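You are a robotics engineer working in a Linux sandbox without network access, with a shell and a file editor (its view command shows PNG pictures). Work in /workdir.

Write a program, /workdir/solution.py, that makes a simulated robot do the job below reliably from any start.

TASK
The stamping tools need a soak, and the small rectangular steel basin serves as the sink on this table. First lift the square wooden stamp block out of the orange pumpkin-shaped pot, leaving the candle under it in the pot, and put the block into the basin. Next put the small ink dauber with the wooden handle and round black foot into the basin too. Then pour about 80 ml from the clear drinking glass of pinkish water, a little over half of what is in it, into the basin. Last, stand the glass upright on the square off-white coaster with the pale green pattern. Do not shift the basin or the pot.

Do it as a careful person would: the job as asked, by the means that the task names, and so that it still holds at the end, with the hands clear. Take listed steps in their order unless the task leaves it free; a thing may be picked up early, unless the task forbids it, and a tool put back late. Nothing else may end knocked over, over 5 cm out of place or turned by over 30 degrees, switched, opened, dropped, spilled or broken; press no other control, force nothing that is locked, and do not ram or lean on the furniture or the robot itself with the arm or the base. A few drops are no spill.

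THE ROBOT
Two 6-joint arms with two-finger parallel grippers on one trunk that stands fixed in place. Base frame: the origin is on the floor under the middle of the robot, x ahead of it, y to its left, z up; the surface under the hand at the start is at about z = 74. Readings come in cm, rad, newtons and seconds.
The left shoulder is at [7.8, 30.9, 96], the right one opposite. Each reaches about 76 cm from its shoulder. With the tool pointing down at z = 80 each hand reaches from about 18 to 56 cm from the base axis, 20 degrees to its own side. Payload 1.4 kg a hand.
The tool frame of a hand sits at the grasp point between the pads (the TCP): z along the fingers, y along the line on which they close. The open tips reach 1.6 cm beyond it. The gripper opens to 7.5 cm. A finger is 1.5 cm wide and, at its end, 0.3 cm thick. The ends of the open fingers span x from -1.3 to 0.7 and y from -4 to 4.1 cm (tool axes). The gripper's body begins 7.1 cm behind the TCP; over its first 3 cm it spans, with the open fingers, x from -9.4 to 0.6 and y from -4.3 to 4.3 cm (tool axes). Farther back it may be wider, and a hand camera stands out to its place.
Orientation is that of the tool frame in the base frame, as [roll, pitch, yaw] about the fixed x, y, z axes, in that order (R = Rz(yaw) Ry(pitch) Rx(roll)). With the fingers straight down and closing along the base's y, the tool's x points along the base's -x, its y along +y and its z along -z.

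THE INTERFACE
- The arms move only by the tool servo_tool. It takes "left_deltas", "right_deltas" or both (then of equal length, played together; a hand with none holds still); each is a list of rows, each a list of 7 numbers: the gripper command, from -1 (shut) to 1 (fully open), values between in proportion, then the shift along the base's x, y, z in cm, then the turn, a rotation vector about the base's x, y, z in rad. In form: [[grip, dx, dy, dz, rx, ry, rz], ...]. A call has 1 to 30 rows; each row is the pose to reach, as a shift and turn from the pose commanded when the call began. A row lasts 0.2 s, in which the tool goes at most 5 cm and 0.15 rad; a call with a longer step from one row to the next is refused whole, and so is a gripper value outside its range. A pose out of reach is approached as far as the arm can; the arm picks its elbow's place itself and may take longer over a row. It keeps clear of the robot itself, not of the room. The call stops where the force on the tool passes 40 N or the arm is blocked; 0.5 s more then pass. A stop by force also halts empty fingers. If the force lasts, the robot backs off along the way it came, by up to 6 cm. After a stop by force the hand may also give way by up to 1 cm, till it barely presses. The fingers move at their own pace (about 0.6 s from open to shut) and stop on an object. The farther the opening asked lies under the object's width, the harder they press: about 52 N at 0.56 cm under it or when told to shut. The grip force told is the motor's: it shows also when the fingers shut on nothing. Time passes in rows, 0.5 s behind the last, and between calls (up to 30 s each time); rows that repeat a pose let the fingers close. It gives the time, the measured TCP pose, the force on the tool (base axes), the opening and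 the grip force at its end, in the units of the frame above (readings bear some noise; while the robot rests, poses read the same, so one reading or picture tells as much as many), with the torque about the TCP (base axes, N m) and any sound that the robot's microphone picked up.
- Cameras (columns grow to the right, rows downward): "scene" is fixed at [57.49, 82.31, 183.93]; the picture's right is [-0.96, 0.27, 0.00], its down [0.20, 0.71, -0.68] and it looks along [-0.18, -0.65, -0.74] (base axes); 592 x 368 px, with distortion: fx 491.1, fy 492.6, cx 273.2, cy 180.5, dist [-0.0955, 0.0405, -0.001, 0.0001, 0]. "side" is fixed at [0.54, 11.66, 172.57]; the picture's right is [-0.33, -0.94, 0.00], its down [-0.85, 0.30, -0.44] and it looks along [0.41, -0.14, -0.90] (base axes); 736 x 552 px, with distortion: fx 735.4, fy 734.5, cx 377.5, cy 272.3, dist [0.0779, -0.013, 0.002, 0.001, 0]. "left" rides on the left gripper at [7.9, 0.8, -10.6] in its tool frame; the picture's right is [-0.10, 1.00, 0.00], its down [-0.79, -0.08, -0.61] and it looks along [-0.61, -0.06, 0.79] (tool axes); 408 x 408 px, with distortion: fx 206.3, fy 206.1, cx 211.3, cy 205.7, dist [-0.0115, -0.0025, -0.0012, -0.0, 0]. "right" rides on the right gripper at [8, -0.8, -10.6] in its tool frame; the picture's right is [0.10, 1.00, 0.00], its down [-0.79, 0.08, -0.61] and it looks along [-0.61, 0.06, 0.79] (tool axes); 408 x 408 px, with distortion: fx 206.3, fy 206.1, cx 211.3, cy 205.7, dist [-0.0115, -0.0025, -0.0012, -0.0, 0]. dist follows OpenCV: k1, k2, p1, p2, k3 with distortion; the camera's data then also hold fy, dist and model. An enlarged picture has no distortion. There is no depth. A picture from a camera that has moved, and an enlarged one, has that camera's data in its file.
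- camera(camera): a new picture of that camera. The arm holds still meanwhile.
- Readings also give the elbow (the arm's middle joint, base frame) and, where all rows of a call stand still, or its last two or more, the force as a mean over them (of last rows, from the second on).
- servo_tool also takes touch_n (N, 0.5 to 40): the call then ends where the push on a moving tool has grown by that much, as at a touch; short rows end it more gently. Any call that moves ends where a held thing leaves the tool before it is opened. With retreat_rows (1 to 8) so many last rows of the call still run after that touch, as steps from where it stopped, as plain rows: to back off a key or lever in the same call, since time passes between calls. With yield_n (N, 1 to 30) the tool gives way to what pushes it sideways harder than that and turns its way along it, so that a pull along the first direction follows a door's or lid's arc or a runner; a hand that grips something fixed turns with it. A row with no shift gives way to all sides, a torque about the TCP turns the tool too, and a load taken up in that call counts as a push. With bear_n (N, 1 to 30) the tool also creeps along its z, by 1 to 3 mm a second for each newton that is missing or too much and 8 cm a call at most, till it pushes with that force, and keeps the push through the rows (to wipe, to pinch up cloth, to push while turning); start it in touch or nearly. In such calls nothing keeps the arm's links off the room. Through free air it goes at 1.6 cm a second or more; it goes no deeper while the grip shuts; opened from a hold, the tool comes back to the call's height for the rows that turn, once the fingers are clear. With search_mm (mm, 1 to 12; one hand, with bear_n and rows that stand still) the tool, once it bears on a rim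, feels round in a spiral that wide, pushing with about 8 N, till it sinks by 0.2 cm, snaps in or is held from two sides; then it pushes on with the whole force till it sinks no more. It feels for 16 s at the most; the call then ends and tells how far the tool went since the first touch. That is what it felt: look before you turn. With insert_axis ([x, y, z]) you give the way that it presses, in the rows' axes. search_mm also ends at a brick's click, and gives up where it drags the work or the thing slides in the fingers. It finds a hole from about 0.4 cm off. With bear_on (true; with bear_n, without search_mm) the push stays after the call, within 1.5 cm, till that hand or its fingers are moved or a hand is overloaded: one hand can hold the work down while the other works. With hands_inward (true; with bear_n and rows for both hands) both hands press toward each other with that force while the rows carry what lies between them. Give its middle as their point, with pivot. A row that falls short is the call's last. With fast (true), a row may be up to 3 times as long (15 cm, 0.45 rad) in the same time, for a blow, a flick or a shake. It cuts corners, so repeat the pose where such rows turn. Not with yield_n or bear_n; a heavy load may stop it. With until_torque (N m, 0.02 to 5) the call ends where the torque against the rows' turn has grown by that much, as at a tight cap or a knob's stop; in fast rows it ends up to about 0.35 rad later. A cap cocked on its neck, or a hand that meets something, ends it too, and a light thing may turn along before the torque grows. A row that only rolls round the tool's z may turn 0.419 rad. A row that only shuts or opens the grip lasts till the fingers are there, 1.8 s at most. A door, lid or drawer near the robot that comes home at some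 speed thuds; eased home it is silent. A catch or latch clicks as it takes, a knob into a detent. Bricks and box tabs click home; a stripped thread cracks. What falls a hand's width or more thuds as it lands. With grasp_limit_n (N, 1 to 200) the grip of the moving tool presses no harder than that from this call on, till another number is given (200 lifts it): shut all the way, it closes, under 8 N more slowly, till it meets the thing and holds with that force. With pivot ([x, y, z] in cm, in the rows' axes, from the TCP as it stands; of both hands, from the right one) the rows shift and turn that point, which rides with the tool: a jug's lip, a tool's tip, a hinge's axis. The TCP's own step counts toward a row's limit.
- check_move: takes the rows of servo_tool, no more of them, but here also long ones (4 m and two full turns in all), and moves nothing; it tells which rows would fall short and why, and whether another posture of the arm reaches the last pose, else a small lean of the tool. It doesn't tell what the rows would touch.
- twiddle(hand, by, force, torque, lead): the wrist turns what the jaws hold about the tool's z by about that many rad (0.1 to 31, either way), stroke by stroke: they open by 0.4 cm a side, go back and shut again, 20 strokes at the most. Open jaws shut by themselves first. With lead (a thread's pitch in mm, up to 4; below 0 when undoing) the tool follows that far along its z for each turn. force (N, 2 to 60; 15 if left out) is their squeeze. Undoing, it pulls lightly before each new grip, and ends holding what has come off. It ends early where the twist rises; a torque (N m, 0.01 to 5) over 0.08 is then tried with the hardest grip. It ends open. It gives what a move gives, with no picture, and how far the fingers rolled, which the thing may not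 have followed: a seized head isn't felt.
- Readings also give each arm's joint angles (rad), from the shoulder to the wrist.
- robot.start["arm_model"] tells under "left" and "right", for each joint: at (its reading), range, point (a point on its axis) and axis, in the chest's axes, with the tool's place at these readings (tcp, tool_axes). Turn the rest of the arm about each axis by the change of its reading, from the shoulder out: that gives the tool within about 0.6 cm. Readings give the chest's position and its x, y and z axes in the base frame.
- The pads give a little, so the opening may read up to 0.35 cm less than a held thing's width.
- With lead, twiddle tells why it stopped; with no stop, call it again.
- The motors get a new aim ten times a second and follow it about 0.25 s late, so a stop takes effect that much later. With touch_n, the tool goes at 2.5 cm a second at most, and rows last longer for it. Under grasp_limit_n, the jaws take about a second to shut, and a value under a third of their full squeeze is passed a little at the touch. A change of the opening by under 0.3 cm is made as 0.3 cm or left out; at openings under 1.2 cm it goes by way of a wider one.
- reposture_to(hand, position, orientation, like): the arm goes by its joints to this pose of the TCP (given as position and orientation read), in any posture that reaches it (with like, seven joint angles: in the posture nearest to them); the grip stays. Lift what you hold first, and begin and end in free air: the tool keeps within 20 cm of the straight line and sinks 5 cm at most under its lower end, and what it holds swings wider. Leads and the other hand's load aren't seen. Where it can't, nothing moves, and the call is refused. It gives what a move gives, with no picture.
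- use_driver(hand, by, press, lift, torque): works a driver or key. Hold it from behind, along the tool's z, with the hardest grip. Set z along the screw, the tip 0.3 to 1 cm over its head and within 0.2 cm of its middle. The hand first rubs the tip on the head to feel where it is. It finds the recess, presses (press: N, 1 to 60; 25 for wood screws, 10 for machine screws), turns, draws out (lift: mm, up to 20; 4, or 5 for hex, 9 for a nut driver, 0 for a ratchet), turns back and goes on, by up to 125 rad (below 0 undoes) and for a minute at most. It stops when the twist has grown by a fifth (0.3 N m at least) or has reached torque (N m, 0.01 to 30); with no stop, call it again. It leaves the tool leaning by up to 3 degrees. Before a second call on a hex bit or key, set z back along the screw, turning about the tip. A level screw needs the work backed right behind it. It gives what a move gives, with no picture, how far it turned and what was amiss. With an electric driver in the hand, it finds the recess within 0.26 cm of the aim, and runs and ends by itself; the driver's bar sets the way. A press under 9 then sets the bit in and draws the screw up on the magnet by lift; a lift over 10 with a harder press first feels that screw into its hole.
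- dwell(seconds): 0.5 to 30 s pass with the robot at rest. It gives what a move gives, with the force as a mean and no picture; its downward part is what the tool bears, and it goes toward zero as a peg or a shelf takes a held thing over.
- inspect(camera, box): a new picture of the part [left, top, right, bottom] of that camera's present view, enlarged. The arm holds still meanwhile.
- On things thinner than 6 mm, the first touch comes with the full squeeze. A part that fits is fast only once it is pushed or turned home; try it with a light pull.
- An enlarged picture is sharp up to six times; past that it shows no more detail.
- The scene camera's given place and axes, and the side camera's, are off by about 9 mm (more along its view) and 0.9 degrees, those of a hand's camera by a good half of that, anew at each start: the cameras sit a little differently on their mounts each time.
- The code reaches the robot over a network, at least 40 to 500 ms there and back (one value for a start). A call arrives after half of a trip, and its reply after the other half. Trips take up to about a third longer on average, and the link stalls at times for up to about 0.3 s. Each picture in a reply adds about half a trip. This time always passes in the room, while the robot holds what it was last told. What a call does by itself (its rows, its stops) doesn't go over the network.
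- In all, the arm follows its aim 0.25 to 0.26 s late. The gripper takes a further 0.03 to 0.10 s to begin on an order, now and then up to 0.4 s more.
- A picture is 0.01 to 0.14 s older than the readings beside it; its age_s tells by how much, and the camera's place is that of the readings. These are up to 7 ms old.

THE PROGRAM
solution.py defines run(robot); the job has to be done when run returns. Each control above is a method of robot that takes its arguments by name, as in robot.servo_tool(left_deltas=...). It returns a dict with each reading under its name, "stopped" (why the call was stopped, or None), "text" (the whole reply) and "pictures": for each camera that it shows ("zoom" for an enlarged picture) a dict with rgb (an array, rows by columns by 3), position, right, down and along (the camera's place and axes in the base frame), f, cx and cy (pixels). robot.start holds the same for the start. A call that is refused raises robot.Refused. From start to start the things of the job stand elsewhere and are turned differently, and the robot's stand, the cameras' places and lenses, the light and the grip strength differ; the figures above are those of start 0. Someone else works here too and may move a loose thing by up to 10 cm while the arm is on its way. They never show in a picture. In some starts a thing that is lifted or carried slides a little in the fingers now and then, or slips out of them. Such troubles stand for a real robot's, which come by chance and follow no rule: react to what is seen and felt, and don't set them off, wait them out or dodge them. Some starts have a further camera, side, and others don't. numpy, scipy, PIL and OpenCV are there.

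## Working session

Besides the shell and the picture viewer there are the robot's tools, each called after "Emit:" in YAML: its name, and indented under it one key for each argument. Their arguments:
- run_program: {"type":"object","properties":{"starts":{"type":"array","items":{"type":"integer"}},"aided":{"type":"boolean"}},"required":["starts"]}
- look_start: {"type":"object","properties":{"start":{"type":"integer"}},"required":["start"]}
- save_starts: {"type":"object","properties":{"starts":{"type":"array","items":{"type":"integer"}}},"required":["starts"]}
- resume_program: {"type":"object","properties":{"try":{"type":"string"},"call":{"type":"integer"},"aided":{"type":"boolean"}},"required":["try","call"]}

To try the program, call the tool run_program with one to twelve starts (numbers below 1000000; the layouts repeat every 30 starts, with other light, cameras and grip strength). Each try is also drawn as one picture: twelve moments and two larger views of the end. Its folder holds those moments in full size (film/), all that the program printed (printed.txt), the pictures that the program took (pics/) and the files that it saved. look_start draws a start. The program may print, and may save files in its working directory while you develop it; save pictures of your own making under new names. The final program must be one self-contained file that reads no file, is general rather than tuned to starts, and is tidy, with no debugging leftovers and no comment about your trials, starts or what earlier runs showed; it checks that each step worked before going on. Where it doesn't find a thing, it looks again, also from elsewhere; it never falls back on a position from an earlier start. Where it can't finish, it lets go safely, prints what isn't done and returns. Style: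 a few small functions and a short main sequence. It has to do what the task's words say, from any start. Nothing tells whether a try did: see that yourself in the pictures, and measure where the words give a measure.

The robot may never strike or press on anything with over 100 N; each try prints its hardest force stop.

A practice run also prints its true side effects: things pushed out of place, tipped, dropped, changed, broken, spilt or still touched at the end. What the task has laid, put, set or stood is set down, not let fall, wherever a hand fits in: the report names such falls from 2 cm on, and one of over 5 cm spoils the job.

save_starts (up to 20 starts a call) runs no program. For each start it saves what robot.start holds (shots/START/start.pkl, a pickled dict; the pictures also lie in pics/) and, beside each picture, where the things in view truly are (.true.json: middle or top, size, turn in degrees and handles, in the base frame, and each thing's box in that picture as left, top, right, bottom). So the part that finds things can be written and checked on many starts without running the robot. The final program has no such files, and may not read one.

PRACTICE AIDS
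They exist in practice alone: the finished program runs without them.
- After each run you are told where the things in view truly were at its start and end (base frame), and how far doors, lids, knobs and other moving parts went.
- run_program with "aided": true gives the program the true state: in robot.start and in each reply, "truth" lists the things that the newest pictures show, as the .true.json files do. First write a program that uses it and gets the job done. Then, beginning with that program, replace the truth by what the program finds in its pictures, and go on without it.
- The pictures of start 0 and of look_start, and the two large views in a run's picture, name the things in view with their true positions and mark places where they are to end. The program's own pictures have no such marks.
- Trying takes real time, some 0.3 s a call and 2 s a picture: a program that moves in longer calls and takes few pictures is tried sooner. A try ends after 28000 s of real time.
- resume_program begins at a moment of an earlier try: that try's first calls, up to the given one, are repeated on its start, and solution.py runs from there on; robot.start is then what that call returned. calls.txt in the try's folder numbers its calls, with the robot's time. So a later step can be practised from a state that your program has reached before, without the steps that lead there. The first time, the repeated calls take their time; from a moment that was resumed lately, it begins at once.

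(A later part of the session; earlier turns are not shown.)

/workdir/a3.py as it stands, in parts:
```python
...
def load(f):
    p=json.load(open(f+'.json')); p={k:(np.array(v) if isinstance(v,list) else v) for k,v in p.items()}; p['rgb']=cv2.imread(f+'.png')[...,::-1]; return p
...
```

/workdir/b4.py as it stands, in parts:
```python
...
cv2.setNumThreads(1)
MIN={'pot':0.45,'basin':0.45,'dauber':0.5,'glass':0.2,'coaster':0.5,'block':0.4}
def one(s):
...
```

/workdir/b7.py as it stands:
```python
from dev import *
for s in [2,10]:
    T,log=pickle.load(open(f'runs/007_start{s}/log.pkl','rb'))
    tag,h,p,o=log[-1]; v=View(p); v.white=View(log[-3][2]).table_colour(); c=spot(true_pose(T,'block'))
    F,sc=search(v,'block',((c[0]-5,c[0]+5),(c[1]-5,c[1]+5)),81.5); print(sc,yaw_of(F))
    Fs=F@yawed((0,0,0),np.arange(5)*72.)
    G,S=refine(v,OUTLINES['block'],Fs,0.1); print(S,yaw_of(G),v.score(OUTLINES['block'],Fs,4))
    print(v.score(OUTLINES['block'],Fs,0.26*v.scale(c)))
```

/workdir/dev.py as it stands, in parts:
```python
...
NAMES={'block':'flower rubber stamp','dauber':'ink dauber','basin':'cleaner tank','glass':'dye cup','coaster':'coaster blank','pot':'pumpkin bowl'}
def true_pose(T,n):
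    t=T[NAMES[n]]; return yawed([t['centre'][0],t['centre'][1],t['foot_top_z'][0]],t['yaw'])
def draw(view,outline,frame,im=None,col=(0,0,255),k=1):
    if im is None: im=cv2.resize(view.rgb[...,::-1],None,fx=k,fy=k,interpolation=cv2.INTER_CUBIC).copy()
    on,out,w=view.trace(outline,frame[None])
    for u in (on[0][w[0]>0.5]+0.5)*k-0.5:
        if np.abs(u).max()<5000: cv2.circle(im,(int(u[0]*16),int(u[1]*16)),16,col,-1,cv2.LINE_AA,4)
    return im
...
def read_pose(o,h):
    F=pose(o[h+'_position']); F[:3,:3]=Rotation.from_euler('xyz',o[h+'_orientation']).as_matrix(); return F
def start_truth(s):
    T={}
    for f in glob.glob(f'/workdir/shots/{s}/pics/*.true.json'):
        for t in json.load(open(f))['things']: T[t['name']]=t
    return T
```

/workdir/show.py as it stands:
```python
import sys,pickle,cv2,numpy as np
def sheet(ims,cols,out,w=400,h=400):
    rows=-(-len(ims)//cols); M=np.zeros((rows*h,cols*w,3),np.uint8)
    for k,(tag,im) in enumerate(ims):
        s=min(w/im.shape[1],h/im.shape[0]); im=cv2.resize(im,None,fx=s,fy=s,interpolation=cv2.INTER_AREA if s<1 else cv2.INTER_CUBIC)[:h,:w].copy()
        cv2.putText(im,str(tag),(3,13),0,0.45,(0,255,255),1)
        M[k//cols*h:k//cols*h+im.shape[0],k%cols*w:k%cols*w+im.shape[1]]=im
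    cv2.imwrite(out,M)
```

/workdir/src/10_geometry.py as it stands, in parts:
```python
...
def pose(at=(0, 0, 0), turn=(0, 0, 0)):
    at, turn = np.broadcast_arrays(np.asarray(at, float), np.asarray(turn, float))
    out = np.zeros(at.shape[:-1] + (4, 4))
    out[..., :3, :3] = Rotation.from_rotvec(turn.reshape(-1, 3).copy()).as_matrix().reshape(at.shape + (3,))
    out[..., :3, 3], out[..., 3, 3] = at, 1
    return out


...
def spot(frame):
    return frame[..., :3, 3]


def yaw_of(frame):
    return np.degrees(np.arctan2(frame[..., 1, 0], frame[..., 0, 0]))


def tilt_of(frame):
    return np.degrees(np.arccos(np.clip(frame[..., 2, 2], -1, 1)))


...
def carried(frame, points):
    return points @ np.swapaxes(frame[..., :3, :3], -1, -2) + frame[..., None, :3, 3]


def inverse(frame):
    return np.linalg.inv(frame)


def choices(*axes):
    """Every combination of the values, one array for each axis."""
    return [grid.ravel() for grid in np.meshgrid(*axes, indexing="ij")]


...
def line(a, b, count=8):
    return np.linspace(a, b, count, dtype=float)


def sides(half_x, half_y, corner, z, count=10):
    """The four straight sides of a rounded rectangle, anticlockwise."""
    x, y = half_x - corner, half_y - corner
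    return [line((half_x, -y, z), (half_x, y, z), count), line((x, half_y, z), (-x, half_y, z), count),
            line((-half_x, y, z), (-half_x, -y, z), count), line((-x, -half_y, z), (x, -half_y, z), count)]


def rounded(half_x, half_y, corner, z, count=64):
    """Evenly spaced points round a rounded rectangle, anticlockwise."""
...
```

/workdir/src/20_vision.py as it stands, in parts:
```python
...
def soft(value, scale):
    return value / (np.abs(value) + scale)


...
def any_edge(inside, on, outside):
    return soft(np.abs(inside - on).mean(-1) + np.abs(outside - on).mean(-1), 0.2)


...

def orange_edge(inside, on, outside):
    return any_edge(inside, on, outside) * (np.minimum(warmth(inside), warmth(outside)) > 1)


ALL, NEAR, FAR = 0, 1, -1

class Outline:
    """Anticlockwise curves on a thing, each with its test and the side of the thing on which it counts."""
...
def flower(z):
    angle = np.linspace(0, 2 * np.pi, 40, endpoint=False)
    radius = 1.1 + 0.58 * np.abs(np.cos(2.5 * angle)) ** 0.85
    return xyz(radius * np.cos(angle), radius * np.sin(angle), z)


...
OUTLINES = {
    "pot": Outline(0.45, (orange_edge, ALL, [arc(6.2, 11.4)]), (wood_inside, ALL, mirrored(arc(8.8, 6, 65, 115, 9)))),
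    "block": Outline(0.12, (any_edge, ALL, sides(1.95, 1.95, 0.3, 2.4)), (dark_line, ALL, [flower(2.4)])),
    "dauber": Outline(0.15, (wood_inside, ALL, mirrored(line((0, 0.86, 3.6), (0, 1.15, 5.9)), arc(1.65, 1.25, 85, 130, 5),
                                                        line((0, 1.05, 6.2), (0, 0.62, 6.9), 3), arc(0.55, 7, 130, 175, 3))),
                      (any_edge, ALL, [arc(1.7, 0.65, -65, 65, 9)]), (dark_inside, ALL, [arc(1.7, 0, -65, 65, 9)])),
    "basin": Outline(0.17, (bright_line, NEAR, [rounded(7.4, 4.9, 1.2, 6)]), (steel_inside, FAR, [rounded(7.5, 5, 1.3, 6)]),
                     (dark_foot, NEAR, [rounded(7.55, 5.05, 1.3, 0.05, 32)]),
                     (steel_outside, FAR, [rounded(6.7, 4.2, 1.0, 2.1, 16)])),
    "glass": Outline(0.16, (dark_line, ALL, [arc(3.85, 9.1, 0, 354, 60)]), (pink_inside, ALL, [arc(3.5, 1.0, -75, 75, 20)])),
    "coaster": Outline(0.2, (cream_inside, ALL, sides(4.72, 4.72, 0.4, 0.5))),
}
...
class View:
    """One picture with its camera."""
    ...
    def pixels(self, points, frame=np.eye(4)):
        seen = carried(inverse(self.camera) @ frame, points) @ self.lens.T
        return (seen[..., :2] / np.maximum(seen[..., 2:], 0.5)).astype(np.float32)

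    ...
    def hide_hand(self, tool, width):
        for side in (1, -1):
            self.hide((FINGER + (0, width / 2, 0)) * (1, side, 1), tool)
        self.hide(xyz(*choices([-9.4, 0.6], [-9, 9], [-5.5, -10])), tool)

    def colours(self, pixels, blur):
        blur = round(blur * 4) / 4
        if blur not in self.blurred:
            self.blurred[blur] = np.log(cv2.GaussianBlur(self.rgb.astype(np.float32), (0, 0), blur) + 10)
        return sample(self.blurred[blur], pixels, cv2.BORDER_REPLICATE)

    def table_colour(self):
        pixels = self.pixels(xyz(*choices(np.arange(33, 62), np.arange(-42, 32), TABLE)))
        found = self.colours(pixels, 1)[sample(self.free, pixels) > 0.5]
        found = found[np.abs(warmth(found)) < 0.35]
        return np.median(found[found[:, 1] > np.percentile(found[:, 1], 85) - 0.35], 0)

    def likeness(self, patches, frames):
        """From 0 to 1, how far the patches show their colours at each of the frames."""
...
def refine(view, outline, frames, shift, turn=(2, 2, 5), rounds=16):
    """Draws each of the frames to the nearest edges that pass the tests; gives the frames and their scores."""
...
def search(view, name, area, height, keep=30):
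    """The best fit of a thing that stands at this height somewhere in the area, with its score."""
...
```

```bash
cd /workdir && cat >> b7.py <<'E'
    print(spot(inverse(Fs)@G),tilt_of(G),tilt_of(Fs))
    k=np.argmin(np.abs(yaw_of(G)))
    ims.append(('a',draw(v,OUTLINES['block'],Fs[k],k=3)[300:900,300:900])); ims.append(('b',draw(v,OUTLINES['block'],G[k],k=3)[300:900,300:900]))
sheet(ims,2,'v/a.png',500,500)
E
sed -i 's/^for s in \[2,10\]:/ims=[]\nfor s in [2,10]:/' b7.py; python3 b7.py
```

```text
0.6991102716529284 -144.55291142120996
[0.7  0.73 0.66 0.7  0.7 ] [-144.75  -73.54   -0.31   73.3   143.65] [0.77 0.8  0.86 0.79 0.78]
[0.78 0.79 0.85 0.79 0.78]
[[-0.25  0.1  -0.29]
 [ 0.02  0.12 -0.14]
 [-0.38 -0.07  0.47]
 [ 0.06 -0.17 -0.18]
 [-0.13 -0.12 -0.2 ]] [1.38 0.95 1.35 0.52 0.93] [1.23 1.23 1.23 1.23 1.23]
0.6849609085397548 -146.04003414498555
[0.7  0.71 0.69 0.73 0.69] [-145.53  -74.29   -1.26   71.24  143.17] [0.76 0.78 0.86 0.79 0.75]
[0.78 0.8  0.85 0.8  0.78]
[[-0.08  0.02 -0.15]
 [-0.02 -0.01  0.01]
 [-0.29 -0.01  0.45]
 [-0.03  0.13  0.17]
 [-0.04 -0.01 -0.08]] [2.76 2.7  1.73 3.   2.43] [2.21 2.21 2.21 2.21 2.21]
```

View /workdir/v/a.png

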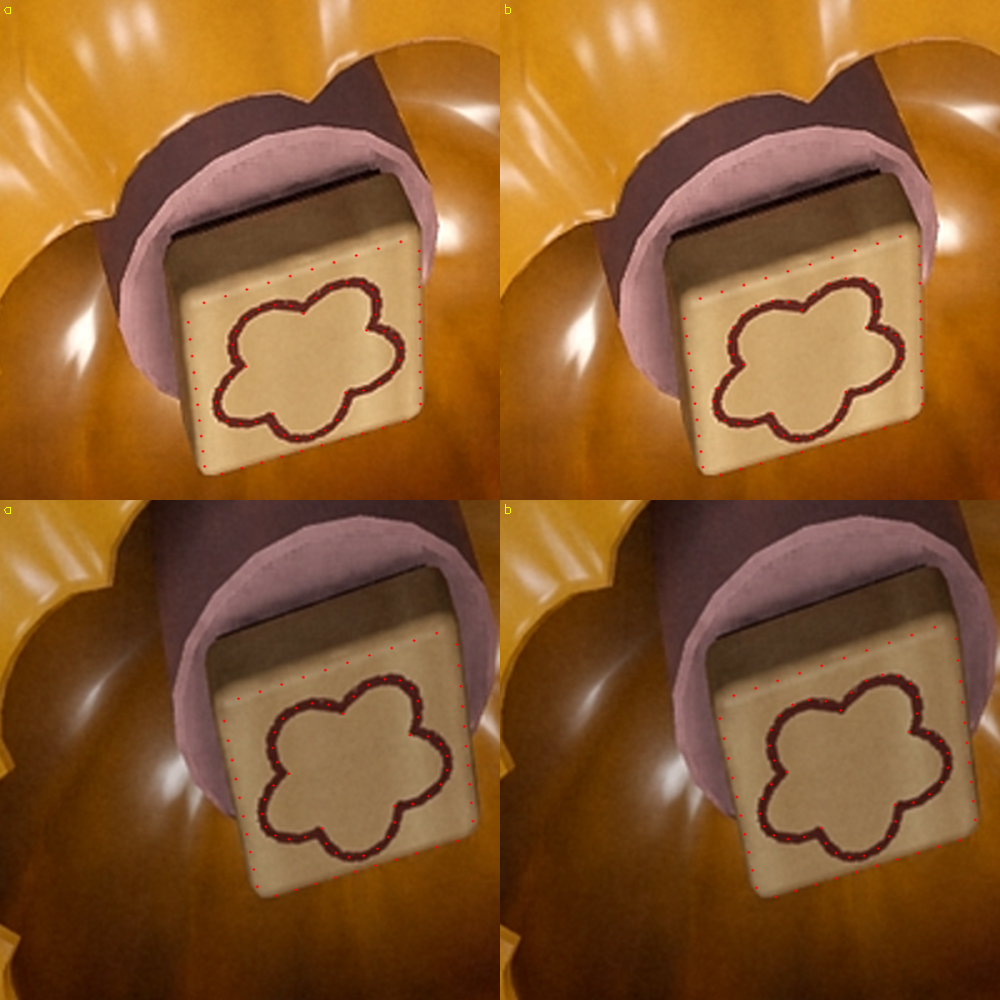

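```bash
cd /workdir && python3 - <<'E'
s=open('src/20_vision.py').read()
s=s.replace("return soft(np.abs(inside - on).mean(-1) + np.abs(outside - on).mean(-1), 0.2)","return soft(np.maximum(np.abs(inside - outside).max(-1) - 0.08, 0), 0.3)")
a=s.index('    "pot": Outline'); b=s.index('    "dauber": Outline')
s=s[:a]+'''    "pot": Outline(0.45, (dark_inside, ALL, [arc(6.2, 11.4)])),
    "block": Outline(0.14, (any_edge, FAR, [rounded(1.97, 1.97, 0.25, 2.3, 56)]), (dark_line, ALL, [flower(2.4)]),
                     (dark_line, NEAR, sides(1.9, 1.9, 0.3, 0.15))),
'''+s[b:]
a=s.index('def orange_edge'); b=s.index('ALL, NEAR, FAR')
s=s[:a]+s[b:]
s=s.replace("radius = 1.1 + 0.58 *","radius = 1.08 + 0.57 *")
s=s.replace("[rounded(7.4, 4.9, 1.2, 6)]), (steel_inside, FAR, [rounded(7.5, 5, 1.3, 6)])","[rounded(7.38, 4.88, 1.2, 6)]), (steel_inside, FAR, [rounded(7.33, 4.83, 1.2, 6)])")
s=s.replace("rounded(7.55, 5.05, 1.3, 0.05, 32)","rounded(7.5, 5, 1.3, 0.1, 32)").replace("sides(4.72, 4.72, 0.4, 0.5)","sides(4.76, 4.76, 0.4, 0.5)")
open('src/20_vision.py','w').write(s)
E
sed -i "s/'pot':0.45,'basin':0.45/'pot':0.4,'basin':0.35/" b4.py; time python3 b4.py | grep -v "hand err"
```

```text
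  things bl[ 1.7 -0.5] da[ 1.5 -0.9] ba[ 2. -1.] gl[ 2.2 -1.8] co[ 1.1 -0.8] po[ 1.6 -0.6]
  things bl[1.8 0.3] da[0.5 0.2] ba[ 1.4 -0.6] gl[ 0.5 -1.3] co[-0.5  0.4] po[1.7 0.4]
  things bl[ 1.8 -0.1] da[ 1.4 -0.4] ba[ 1.9 -0.7] gl[ 1.1 -0.7] co[0.6 0.3] po[ 1.8 -0.1]
  things bl[1.  2.1] da[0.3 2. ] ba[0.  1.7] gl[-0.7  0.9] co[-1.   1.9] po[0.8 2.3]
13 L    basin   0.36 new 11 chi  17.2  16.0
13 Lcle basin   0.66 new 11 chi   2.7   5.7
  things bl[1.1 0.1] da[ 0.4 -0.1] ba[ 0.4 -0.3] gl[ 0.1 -1.2] co[-0.2  0. ] po[1.1 0.1]
20 A    basin   0.45 new 11 chi   4.2  20.2
20 Acle basin   0.44 new 11 chi  12.7   5.6
  things bl[2.5 0.2] da[ 2.6 -0.4] ba[3.2 0. ] gl[ 4.2 -0.5] co[ 2.2 -0.3] po[2.2 0.1]
  things bl[-0.7 -0.3] da[-0.  -0.7] ba[-0.5 -0.6] gl[ 0.7 -0.5] co[-0.  -0.8] po[-0.8 -0.3]
  things bl[1.4 0.2] da[ 0.2 -0.3] ba[ 0.9 -0.4] gl[ 0.8 -1. ] co[ 0.1 -0.5] po[1.2 0.2]
block zoom 8 score/range%/lat/tilt [0.8, 2.27, 0.07, 1.31] [0.06, 1.46, 0.04, 0.55] min 0.7
dauber raw 21 score/range%/lat/tilt [0.76, -0.28, 0.41, 2.22] [0.05, 1.73, 0.13, 1.39] min 0.59
dauber zoom 5 score/range%/lat/tilt [0.77, -0.63, 0.29, 0.95] [0.11, 1.28, 0.15, 0.2] min 0.6
basin raw 22 score/range%/lat/tilt [0.56, 1.81, 2.6, 2.07] [0.15, 10.19, 7.81, 1.57] min 0.36
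basin zoom 16 score/range%/lat/tilt [0.65, 0.45, 0.13, 0.95] [0.14, 0.48, 0.18, 0.92] min 0.43
glass raw 19 score/range%/lat/tilt [0.37, 1.44, 0.24, 2.82] [0.09, 2.13, 0.22, 0.82] min 0.21
glass zoom 4 score/range%/lat/tilt [0.42, 1.06, 0.14, 1.38] [0.13, 0.54, 0.11, 0.68] min 0.31
coaster raw 15 score/range%/lat/tilt [0.81, -0.41, 0.11, 1.24] [0.03, 0.79, 0.05, 1.02] min 0.75
pot raw 17 score/range%/lat/tilt [0.78, 0.19, 0.19, 1.4] [0.11, 2.0, 0.12, 0.85] min 0.41
real	0m38.561s
user	1m7.152s
sys	0m7.032s
```

View /workdir/v/c.png

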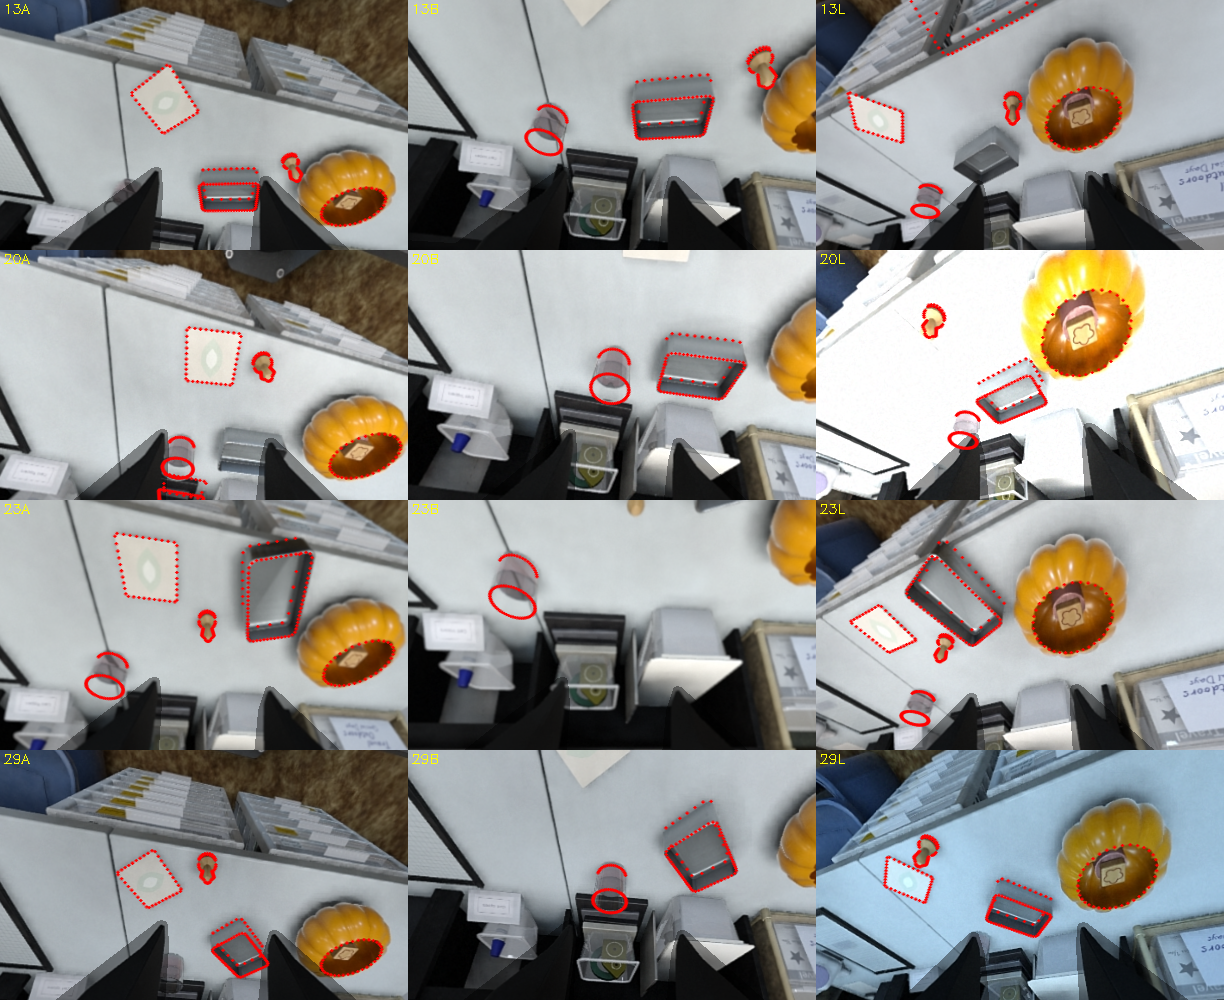

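```bash
cd /workdir && python3 - <<'E'
from dev import *
G=[]
for s in range(12):
    d=pickle.load(open(f'shots/{s}/start.pkl','rb'))
    for h in HANDS:
        v=View(d['pictures'][h]); tool=read_pose(d,h)
        F,sc=refine(v,OPEN_FINGERS,tool[None],0.6,(0,0,0),25); F=F[0]
        if s<4: print(sc,spot(inverse(tool)@F))
        y,z=np.meshgrid(np.arange(-9,9,0.02),np.arange(2.6,-9,-0.02))
        if h=='left': G.append(v.colours(v.pixels(xyz(0.6,y,z),F),0.25)[...,1])
g=np.median(G,0); g=((g-g.min())/(g.max()-g.min()))**0.6*255; im=cv2.cvtColor(g.astype(np.uint8),cv2.COLOR_GRAY2BGR)
for y in range(-8,9):
    for z in range(-8,3): cv2.circle(im,(int((y+9)*50),int((2.6-z)*50)),2 if y and z else 3,(0,0,255) if y and z else (0,255,0),-1)
cv2.imwrite('v/a.png',im)
E
```

```text
[0.8] [ 0.52 -0.06  0.22]
[0.79] [ 0.33  0.01 -0.51]
[0.82] [ 0.29 -0.28  0.1 ]
[0.85] [-0.48 -0.11  0.73]
[0.79] [-0.5   0.6   0.73]
[0.83] [ 0.21  0.47 -0.72]
[0.65] [ 0.19  0.36 -0.21]
[0.81] [ 0.42 -0.04  0.07]
```

View /workdir/v/a.png

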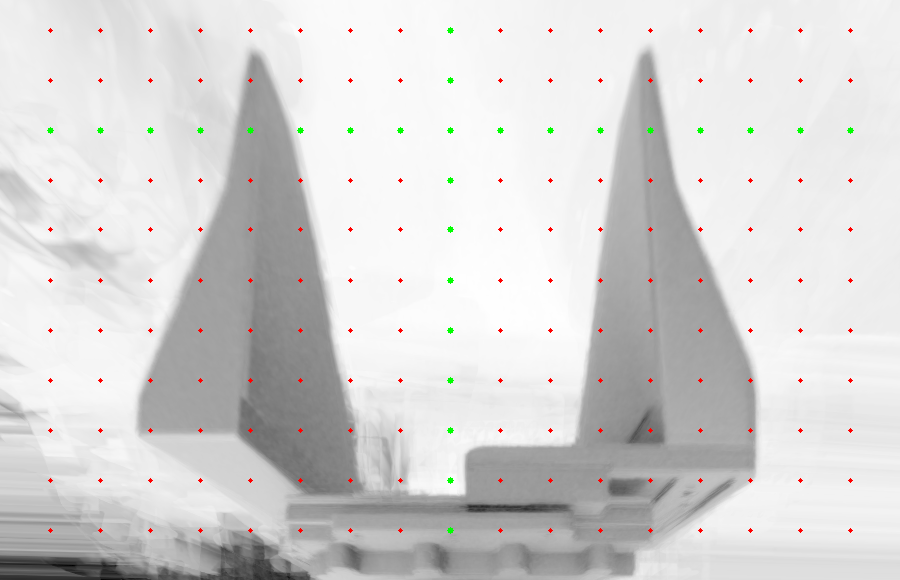

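```bash
cd /workdir && python3 - <<'E'
from dev import *
for s in range(30):
    d=pickle.load(open(f'shots/{s}/start.pkl','rb')); T=start_truth(s)
    f=lambda n:'%5.1f %5.1f'%tuple(T[NAMES[n]]['centre'][:2])
    print('%2d'%s,d['pictures']['scene']['position'].round(0),'pot',f('pot'),'| basin',f('basin'),'%4d'%((T[NAMES['basin']]['yaw']+90)%180-90),'| dau',f('dauber'),'| gl',f('glass'),'| co',f('coaster'))
T=start_truth(0)
for k,t in T.items():
    if k not in NAMES.values(): print(k,t['centre'],t['size'],t['yaw'])
E
```

```text
 0 [ 57.  82. 184.] pot  42.0  20.0 | basin  47.1  -6.5   70 | dau  35.7  -0.9 | gl  52.4 -21.5 | co  33.8 -23.4
 1 [ 56. -60. 141.] pot  42.0  20.0 | basin  50.0   0.0    0 | dau  49.0  -8.6 | gl  50.6 -25.8 | co  38.7 -23.2
 2 [ 43.  69. 135.] pot  47.0  25.0 | basin  59.5   1.0   82 | dau  41.3  -4.4 | gl  67.5 -23.8 | co  49.1 -19.7
 3 [ 37.  62. 131.] pot  42.0  15.0 | basin  47.6  -7.7   70 | dau  32.5 -14.4 | gl  56.3 -28.5 | co  32.2 -28.3
 4 [ 48. -66. 147.] pot  42.0  20.0 | basin  55.8   1.3   72 | dau  39.0  -3.4 | gl  61.0 -19.4 | co  39.8 -27.2
 5 [ 52.  71. 142.] pot  42.0  15.0 | basin  50.0  -5.7   10 | dau  44.9 -15.6 | gl  50.4 -30.1 | co  33.9 -16.7
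 6 [ 56. -49. 158.] pot  42.0  15.0 | basin  56.4  -9.2  -65 | dau  39.5  -8.3 | gl  55.2 -29.1 | co  37.2 -20.2
 7 [ 47.  79. 187.] pot  42.0  15.0 | basin  52.7  -6.7  -75 | dau  41.3 -14.6 | gl  59.7 -35.2 | co  40.1 -25.5
 8 [ -14. -121.  194.] pot  42.0  15.0 | basin  58.0  -8.7  -87 | dau  46.6 -13.7 | gl  51.5 -35.8 | co  34.9 -37.4
 9 [ 40.  63. 134.] pot  42.0  20.0 | basin  53.1  -5.0   68 | dau  32.3 -11.7 | gl  56.0 -21.5 | co  37.1 -29.7
10 [ 43.  59. 142.] pot  42.0  20.0 | basin  45.5  -4.9   25 | dau  38.3   7.0 | gl  56.2 -31.7 | co  39.8 -30.0
11 [ 40. -59. 133.] pot  42.0  20.0 | basin  48.4   1.4   -2 | dau  35.2  -8.6 | gl  61.7 -11.8 | co  46.8 -13.2
12 [ 24. -66. 143.] pot  42.0  25.0 | basin  47.5   8.2    5 | dau  32.3   1.3 | gl  61.2 -25.1 | co  37.9 -27.9
13 [ 41. -48. 166.] pot  47.0  20.0 | basin  55.8  -4.8  -76 | dau  45.4   7.5 | gl  63.9 -31.3 | co  38.2 -22.5
14 [ 67.  69. 144.] pot  42.0  20.0 | basin  52.6   1.2  -12 | dau  38.9  -7.6 | gl  54.5 -15.3 | co  35.2 -17.2
15 [ 45.  60. 144.] pot  42.0  20.0 | basin  54.9  -0.9   12 | dau  40.6   0.0 | gl  61.1 -23.2 | co  45.7 -31.5
16 [ 57. -58. 145.] pot  42.0  25.0 | basin  48.0   8.6   -3 | dau  41.6  -5.1 | gl  56.7 -24.7 | co  38.7 -22.9
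17 [ 53.  88. 179.] pot  42.0  15.0 | basin  51.7 -10.3    1 | dau  38.9  -7.7 | gl  49.9 -23.9 | co  33.4 -34.4
18 [ 54. -57. 153.] pot  47.0  20.0 | basin  55.0   1.1  -22 | dau  42.0   4.8 | gl  58.5 -13.3 | co  39.9 -27.4
19 [ 58.  71. 149.] pot  47.0  15.0 | basin  62.7  -4.5   88 | dau  45.9  -0.8 | gl  58.7 -19.8 | co  42.1 -34.2
20 [ 49.  68. 154.] pot  42.0  20.0 | basin  53.4   1.6  -85 | dau  33.1  -3.3 | gl  57.5 -15.5 | co  34.7 -12.9
21 [ 56. -57. 142.] pot  42.0  20.0 | basin  56.1  -1.6  -74 | dau  39.4   7.3 | gl  58.6 -20.2 | co  40.8 -19.4
22 [ 36.  63. 159.] pot  42.0  20.0 | basin  59.2   2.6  -90 | dau  35.1   3.5 | gl  57.8 -16.9 | co  39.3 -21.7
23 [ 56.  62. 156.] pot  42.0  20.0 | basin  35.5   0.9   18 | dau  43.6  -9.7 | gl  58.6 -31.1 | co  36.1 -21.1
24 [ 29. -85. 168.] pot  47.0  15.0 | basin  58.1  -4.0  -17 | dau  35.8  -1.2 | gl  68.2 -20.7 | co  49.4 -17.1
25 [ 53.  88. 165.] pot  42.0  25.0 | basin  49.8  -2.6   77 | dau  35.2   1.4 | gl  60.7 -16.6 | co  36.9 -10.6
26 [ 43.  82. 134.] pot  47.0  15.0 | basin  57.2  -6.1  -26 | dau  44.3  -0.6 | gl  66.0 -22.1 | co  41.3 -22.8
27 [ 49.  73. 147.] pot  47.0  25.0 | basin  53.1   0.0  -10 | dau  51.9   9.7 | gl  55.2 -16.3 | co  39.6 -14.7
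28 [ 46.  61. 143.] pot  42.0  20.0 | basin  55.3  -2.6   79 | dau  44.6 -10.1 | gl  61.8 -17.0 | co  40.8 -31.3
29 [ 38. -64. 136.] pot  47.0  25.0 | basin  55.9   3.5   46 | dau  35.7  -8.7 | gl  66.3 -14.7 | co  41.4 -19.8
pillar candle [42.0, 20.0, 78.0] [5.6, 5.6, 7.0] 0.0
stamp set [64.8, -27.4, 119.1] [12.5, 2.4, 16.8] -90.0
folder wallet [63.8, -1.2, 116.7] [22.5, 3.0, 12.0] -90.0
paper pad [44.9, -25.4, 61.6] [30.5, 30.5, 3.0] -90.0Traceback (most recent call last):
  File "<stdin>", line 8, in <module>
KeyError: 'size'
```

View /workdir/start0/pics/000_scene.png

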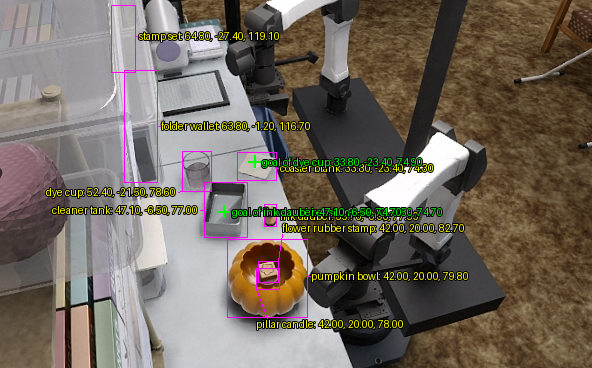

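```bash
cd /workdir && python3 - <<'E'
from dev import *
d=pickle.load(open('shots/0/start.pkl','rb'))
print(d.keys()); m=d['arm_model']['right']
print({k:(v if k!='joints' else None) for k,v in m.items()})
for j in m.get('joints',[]): print(j)
for s in [2,4,8,10,13,20,23,29]:
    T,log=pickle.load(open(f'runs/007_start{s}/log.pkl','rb'))
    tag,h,p,o=log[1]; v=View(p); v.hide_hand(read_pose(o,h),7.5); v.white=v.table_colour()
    F,sc=search(v,'coaster',((24,60),(-48,0)),TABLE); G,sc=search(v,'dauber',((24,60),(-28,20)),TABLE)
    off=(spot(F)-spot(true_pose(T,'coaster'))+spot(G)-spot(true_pose(T,'dauber')))/2
    xs=np.arange(42,15,-0.5); L=v.likeness([(line((0,-30,0),(0,5,0),30),BARE)],pose(xyz(xs,0,TABLE+off[2])))
    z=View(log[2][2]); P=carried(z.camera,xyz(*choices(np.arange(20,400,20),np.arange(20,400,20),1))@inverse(z.lens).T*30)
    print(s,T['pumpkin bowl']['centre'][0],xs[np.argmax(L<0.5)]-off[0],L.round(1)[10:40:2],np.median(z.colours(z.pixels(P),1)-v.colours(v.pixels(P),1),0))
E
```

```text
dict_keys(['stopped', 'text', 'clock', 'left_position', 'left_orientation', 'left_ft_force', 'left_ft_torque', 'left_width', 'left_grasp_force', 'left_joint angles', 'left_elbow', 'right_position', 'right_orientation', 'right_ft_force', 'right_ft_torque', 'right_width', 'right_grasp_force', 'right_joint angles', 'right_elbow', 'chest position', 'chest axes', 'pictures', 'arm_model'])
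{'at': [0.40474, 0.04451, 0.0, 1.65544, 1.4371, 1.56434, 0.40649], 'range': [[-2.58309, 3.01942], [-1.53589, 2.05949], [0.0, 0.0], [0.03491, 3.05433], [-1.53589, 1.53589], [0.03491, 3.10669], [-2.05949, 2.05949]], 'point': [[6.0, -30.0, -4.09], [7.84, -29.21, 0.0], [7.84, -29.21, 0.0], [8.92, -28.75, 26.37], [31.96, -18.88, 29.17], [35.62, -17.31, 21.79], [32.0, -18.84, 18.24]], 'axis': [[0.0, 0.0, 1.0], [-0.3938, 0.9192, 0.0], [0.0, 0.0, 0.0], [-0.3938, 0.9192, 0.0], [-0.3938, 0.9192, 0.0], [-0.9192, -0.3938, -0.0045], [0.0016, 0.0078, -1.0]], 'slides': [False, False, False, False, False, False, False], 'tcp': [27.62, -18.73, 5.13], 'tool_axes': [[-1.0, 0.0016, -0.0016], [0.0016, 1.0, 0.0078], [0.0016, 0.0078, -1.0]]}
2 47.0 32.514180018840094 [1.  1.  1.  0.8 0.8 1.  1.  1.  1.  1.  0.4 0.  0.  0.  0. ] [-0.15 -0.15 -0.15]
4 42.0 23.37360222660755 [1.  1.  1.  1.  1.  1.  1.  1.  1.  1.  1.  1.  1.  0.8 0. ] [-0.11 -0.11 -0.11]
8 42.0 27.898761798555967 [1.  1.  1.  1.  1.  1.  1.  1.  1.  1.  1.  1.  0.5 0.  0. ] [-0.11 -0.11 -0.11]
10 42.0 24.126274710180898 [1.  1.  1.  1.  1.  1.  1.  1.  1.  1.  0.4 0.  0.  0.  0. ] [-0.23 -0.23 -0.23]
13 47.0 33.05658075456551 [1.  1.  1.  1.  0.3 1.  1.  1.  1.  1.  1.  1.  0.3 0.  0. ] [-0.13 -0.13 -0.13]
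20 42.0 22.445278266217965 [1.  1.  1.  1.  1.  1.  1.  1.  1.  1.  1.  0.9 0.5 0.  0. ] [-0.11 -0.11 -0.11]
23 42.0 28.67000710476135 [1.  1.  1.  1.  1.  0.9 0.8 0.7 0.8 0.9 1.  1.  1.  0.1 1. ] [-0.02 -0.02 -0.02]
29 47.0 32.98712558753668 [1.  1.  1.  1.  1.  0.  1.  0.5 1.  0.8 0.9 1.  1.  1.  0. ] [0.03 0.03 0.04]
```

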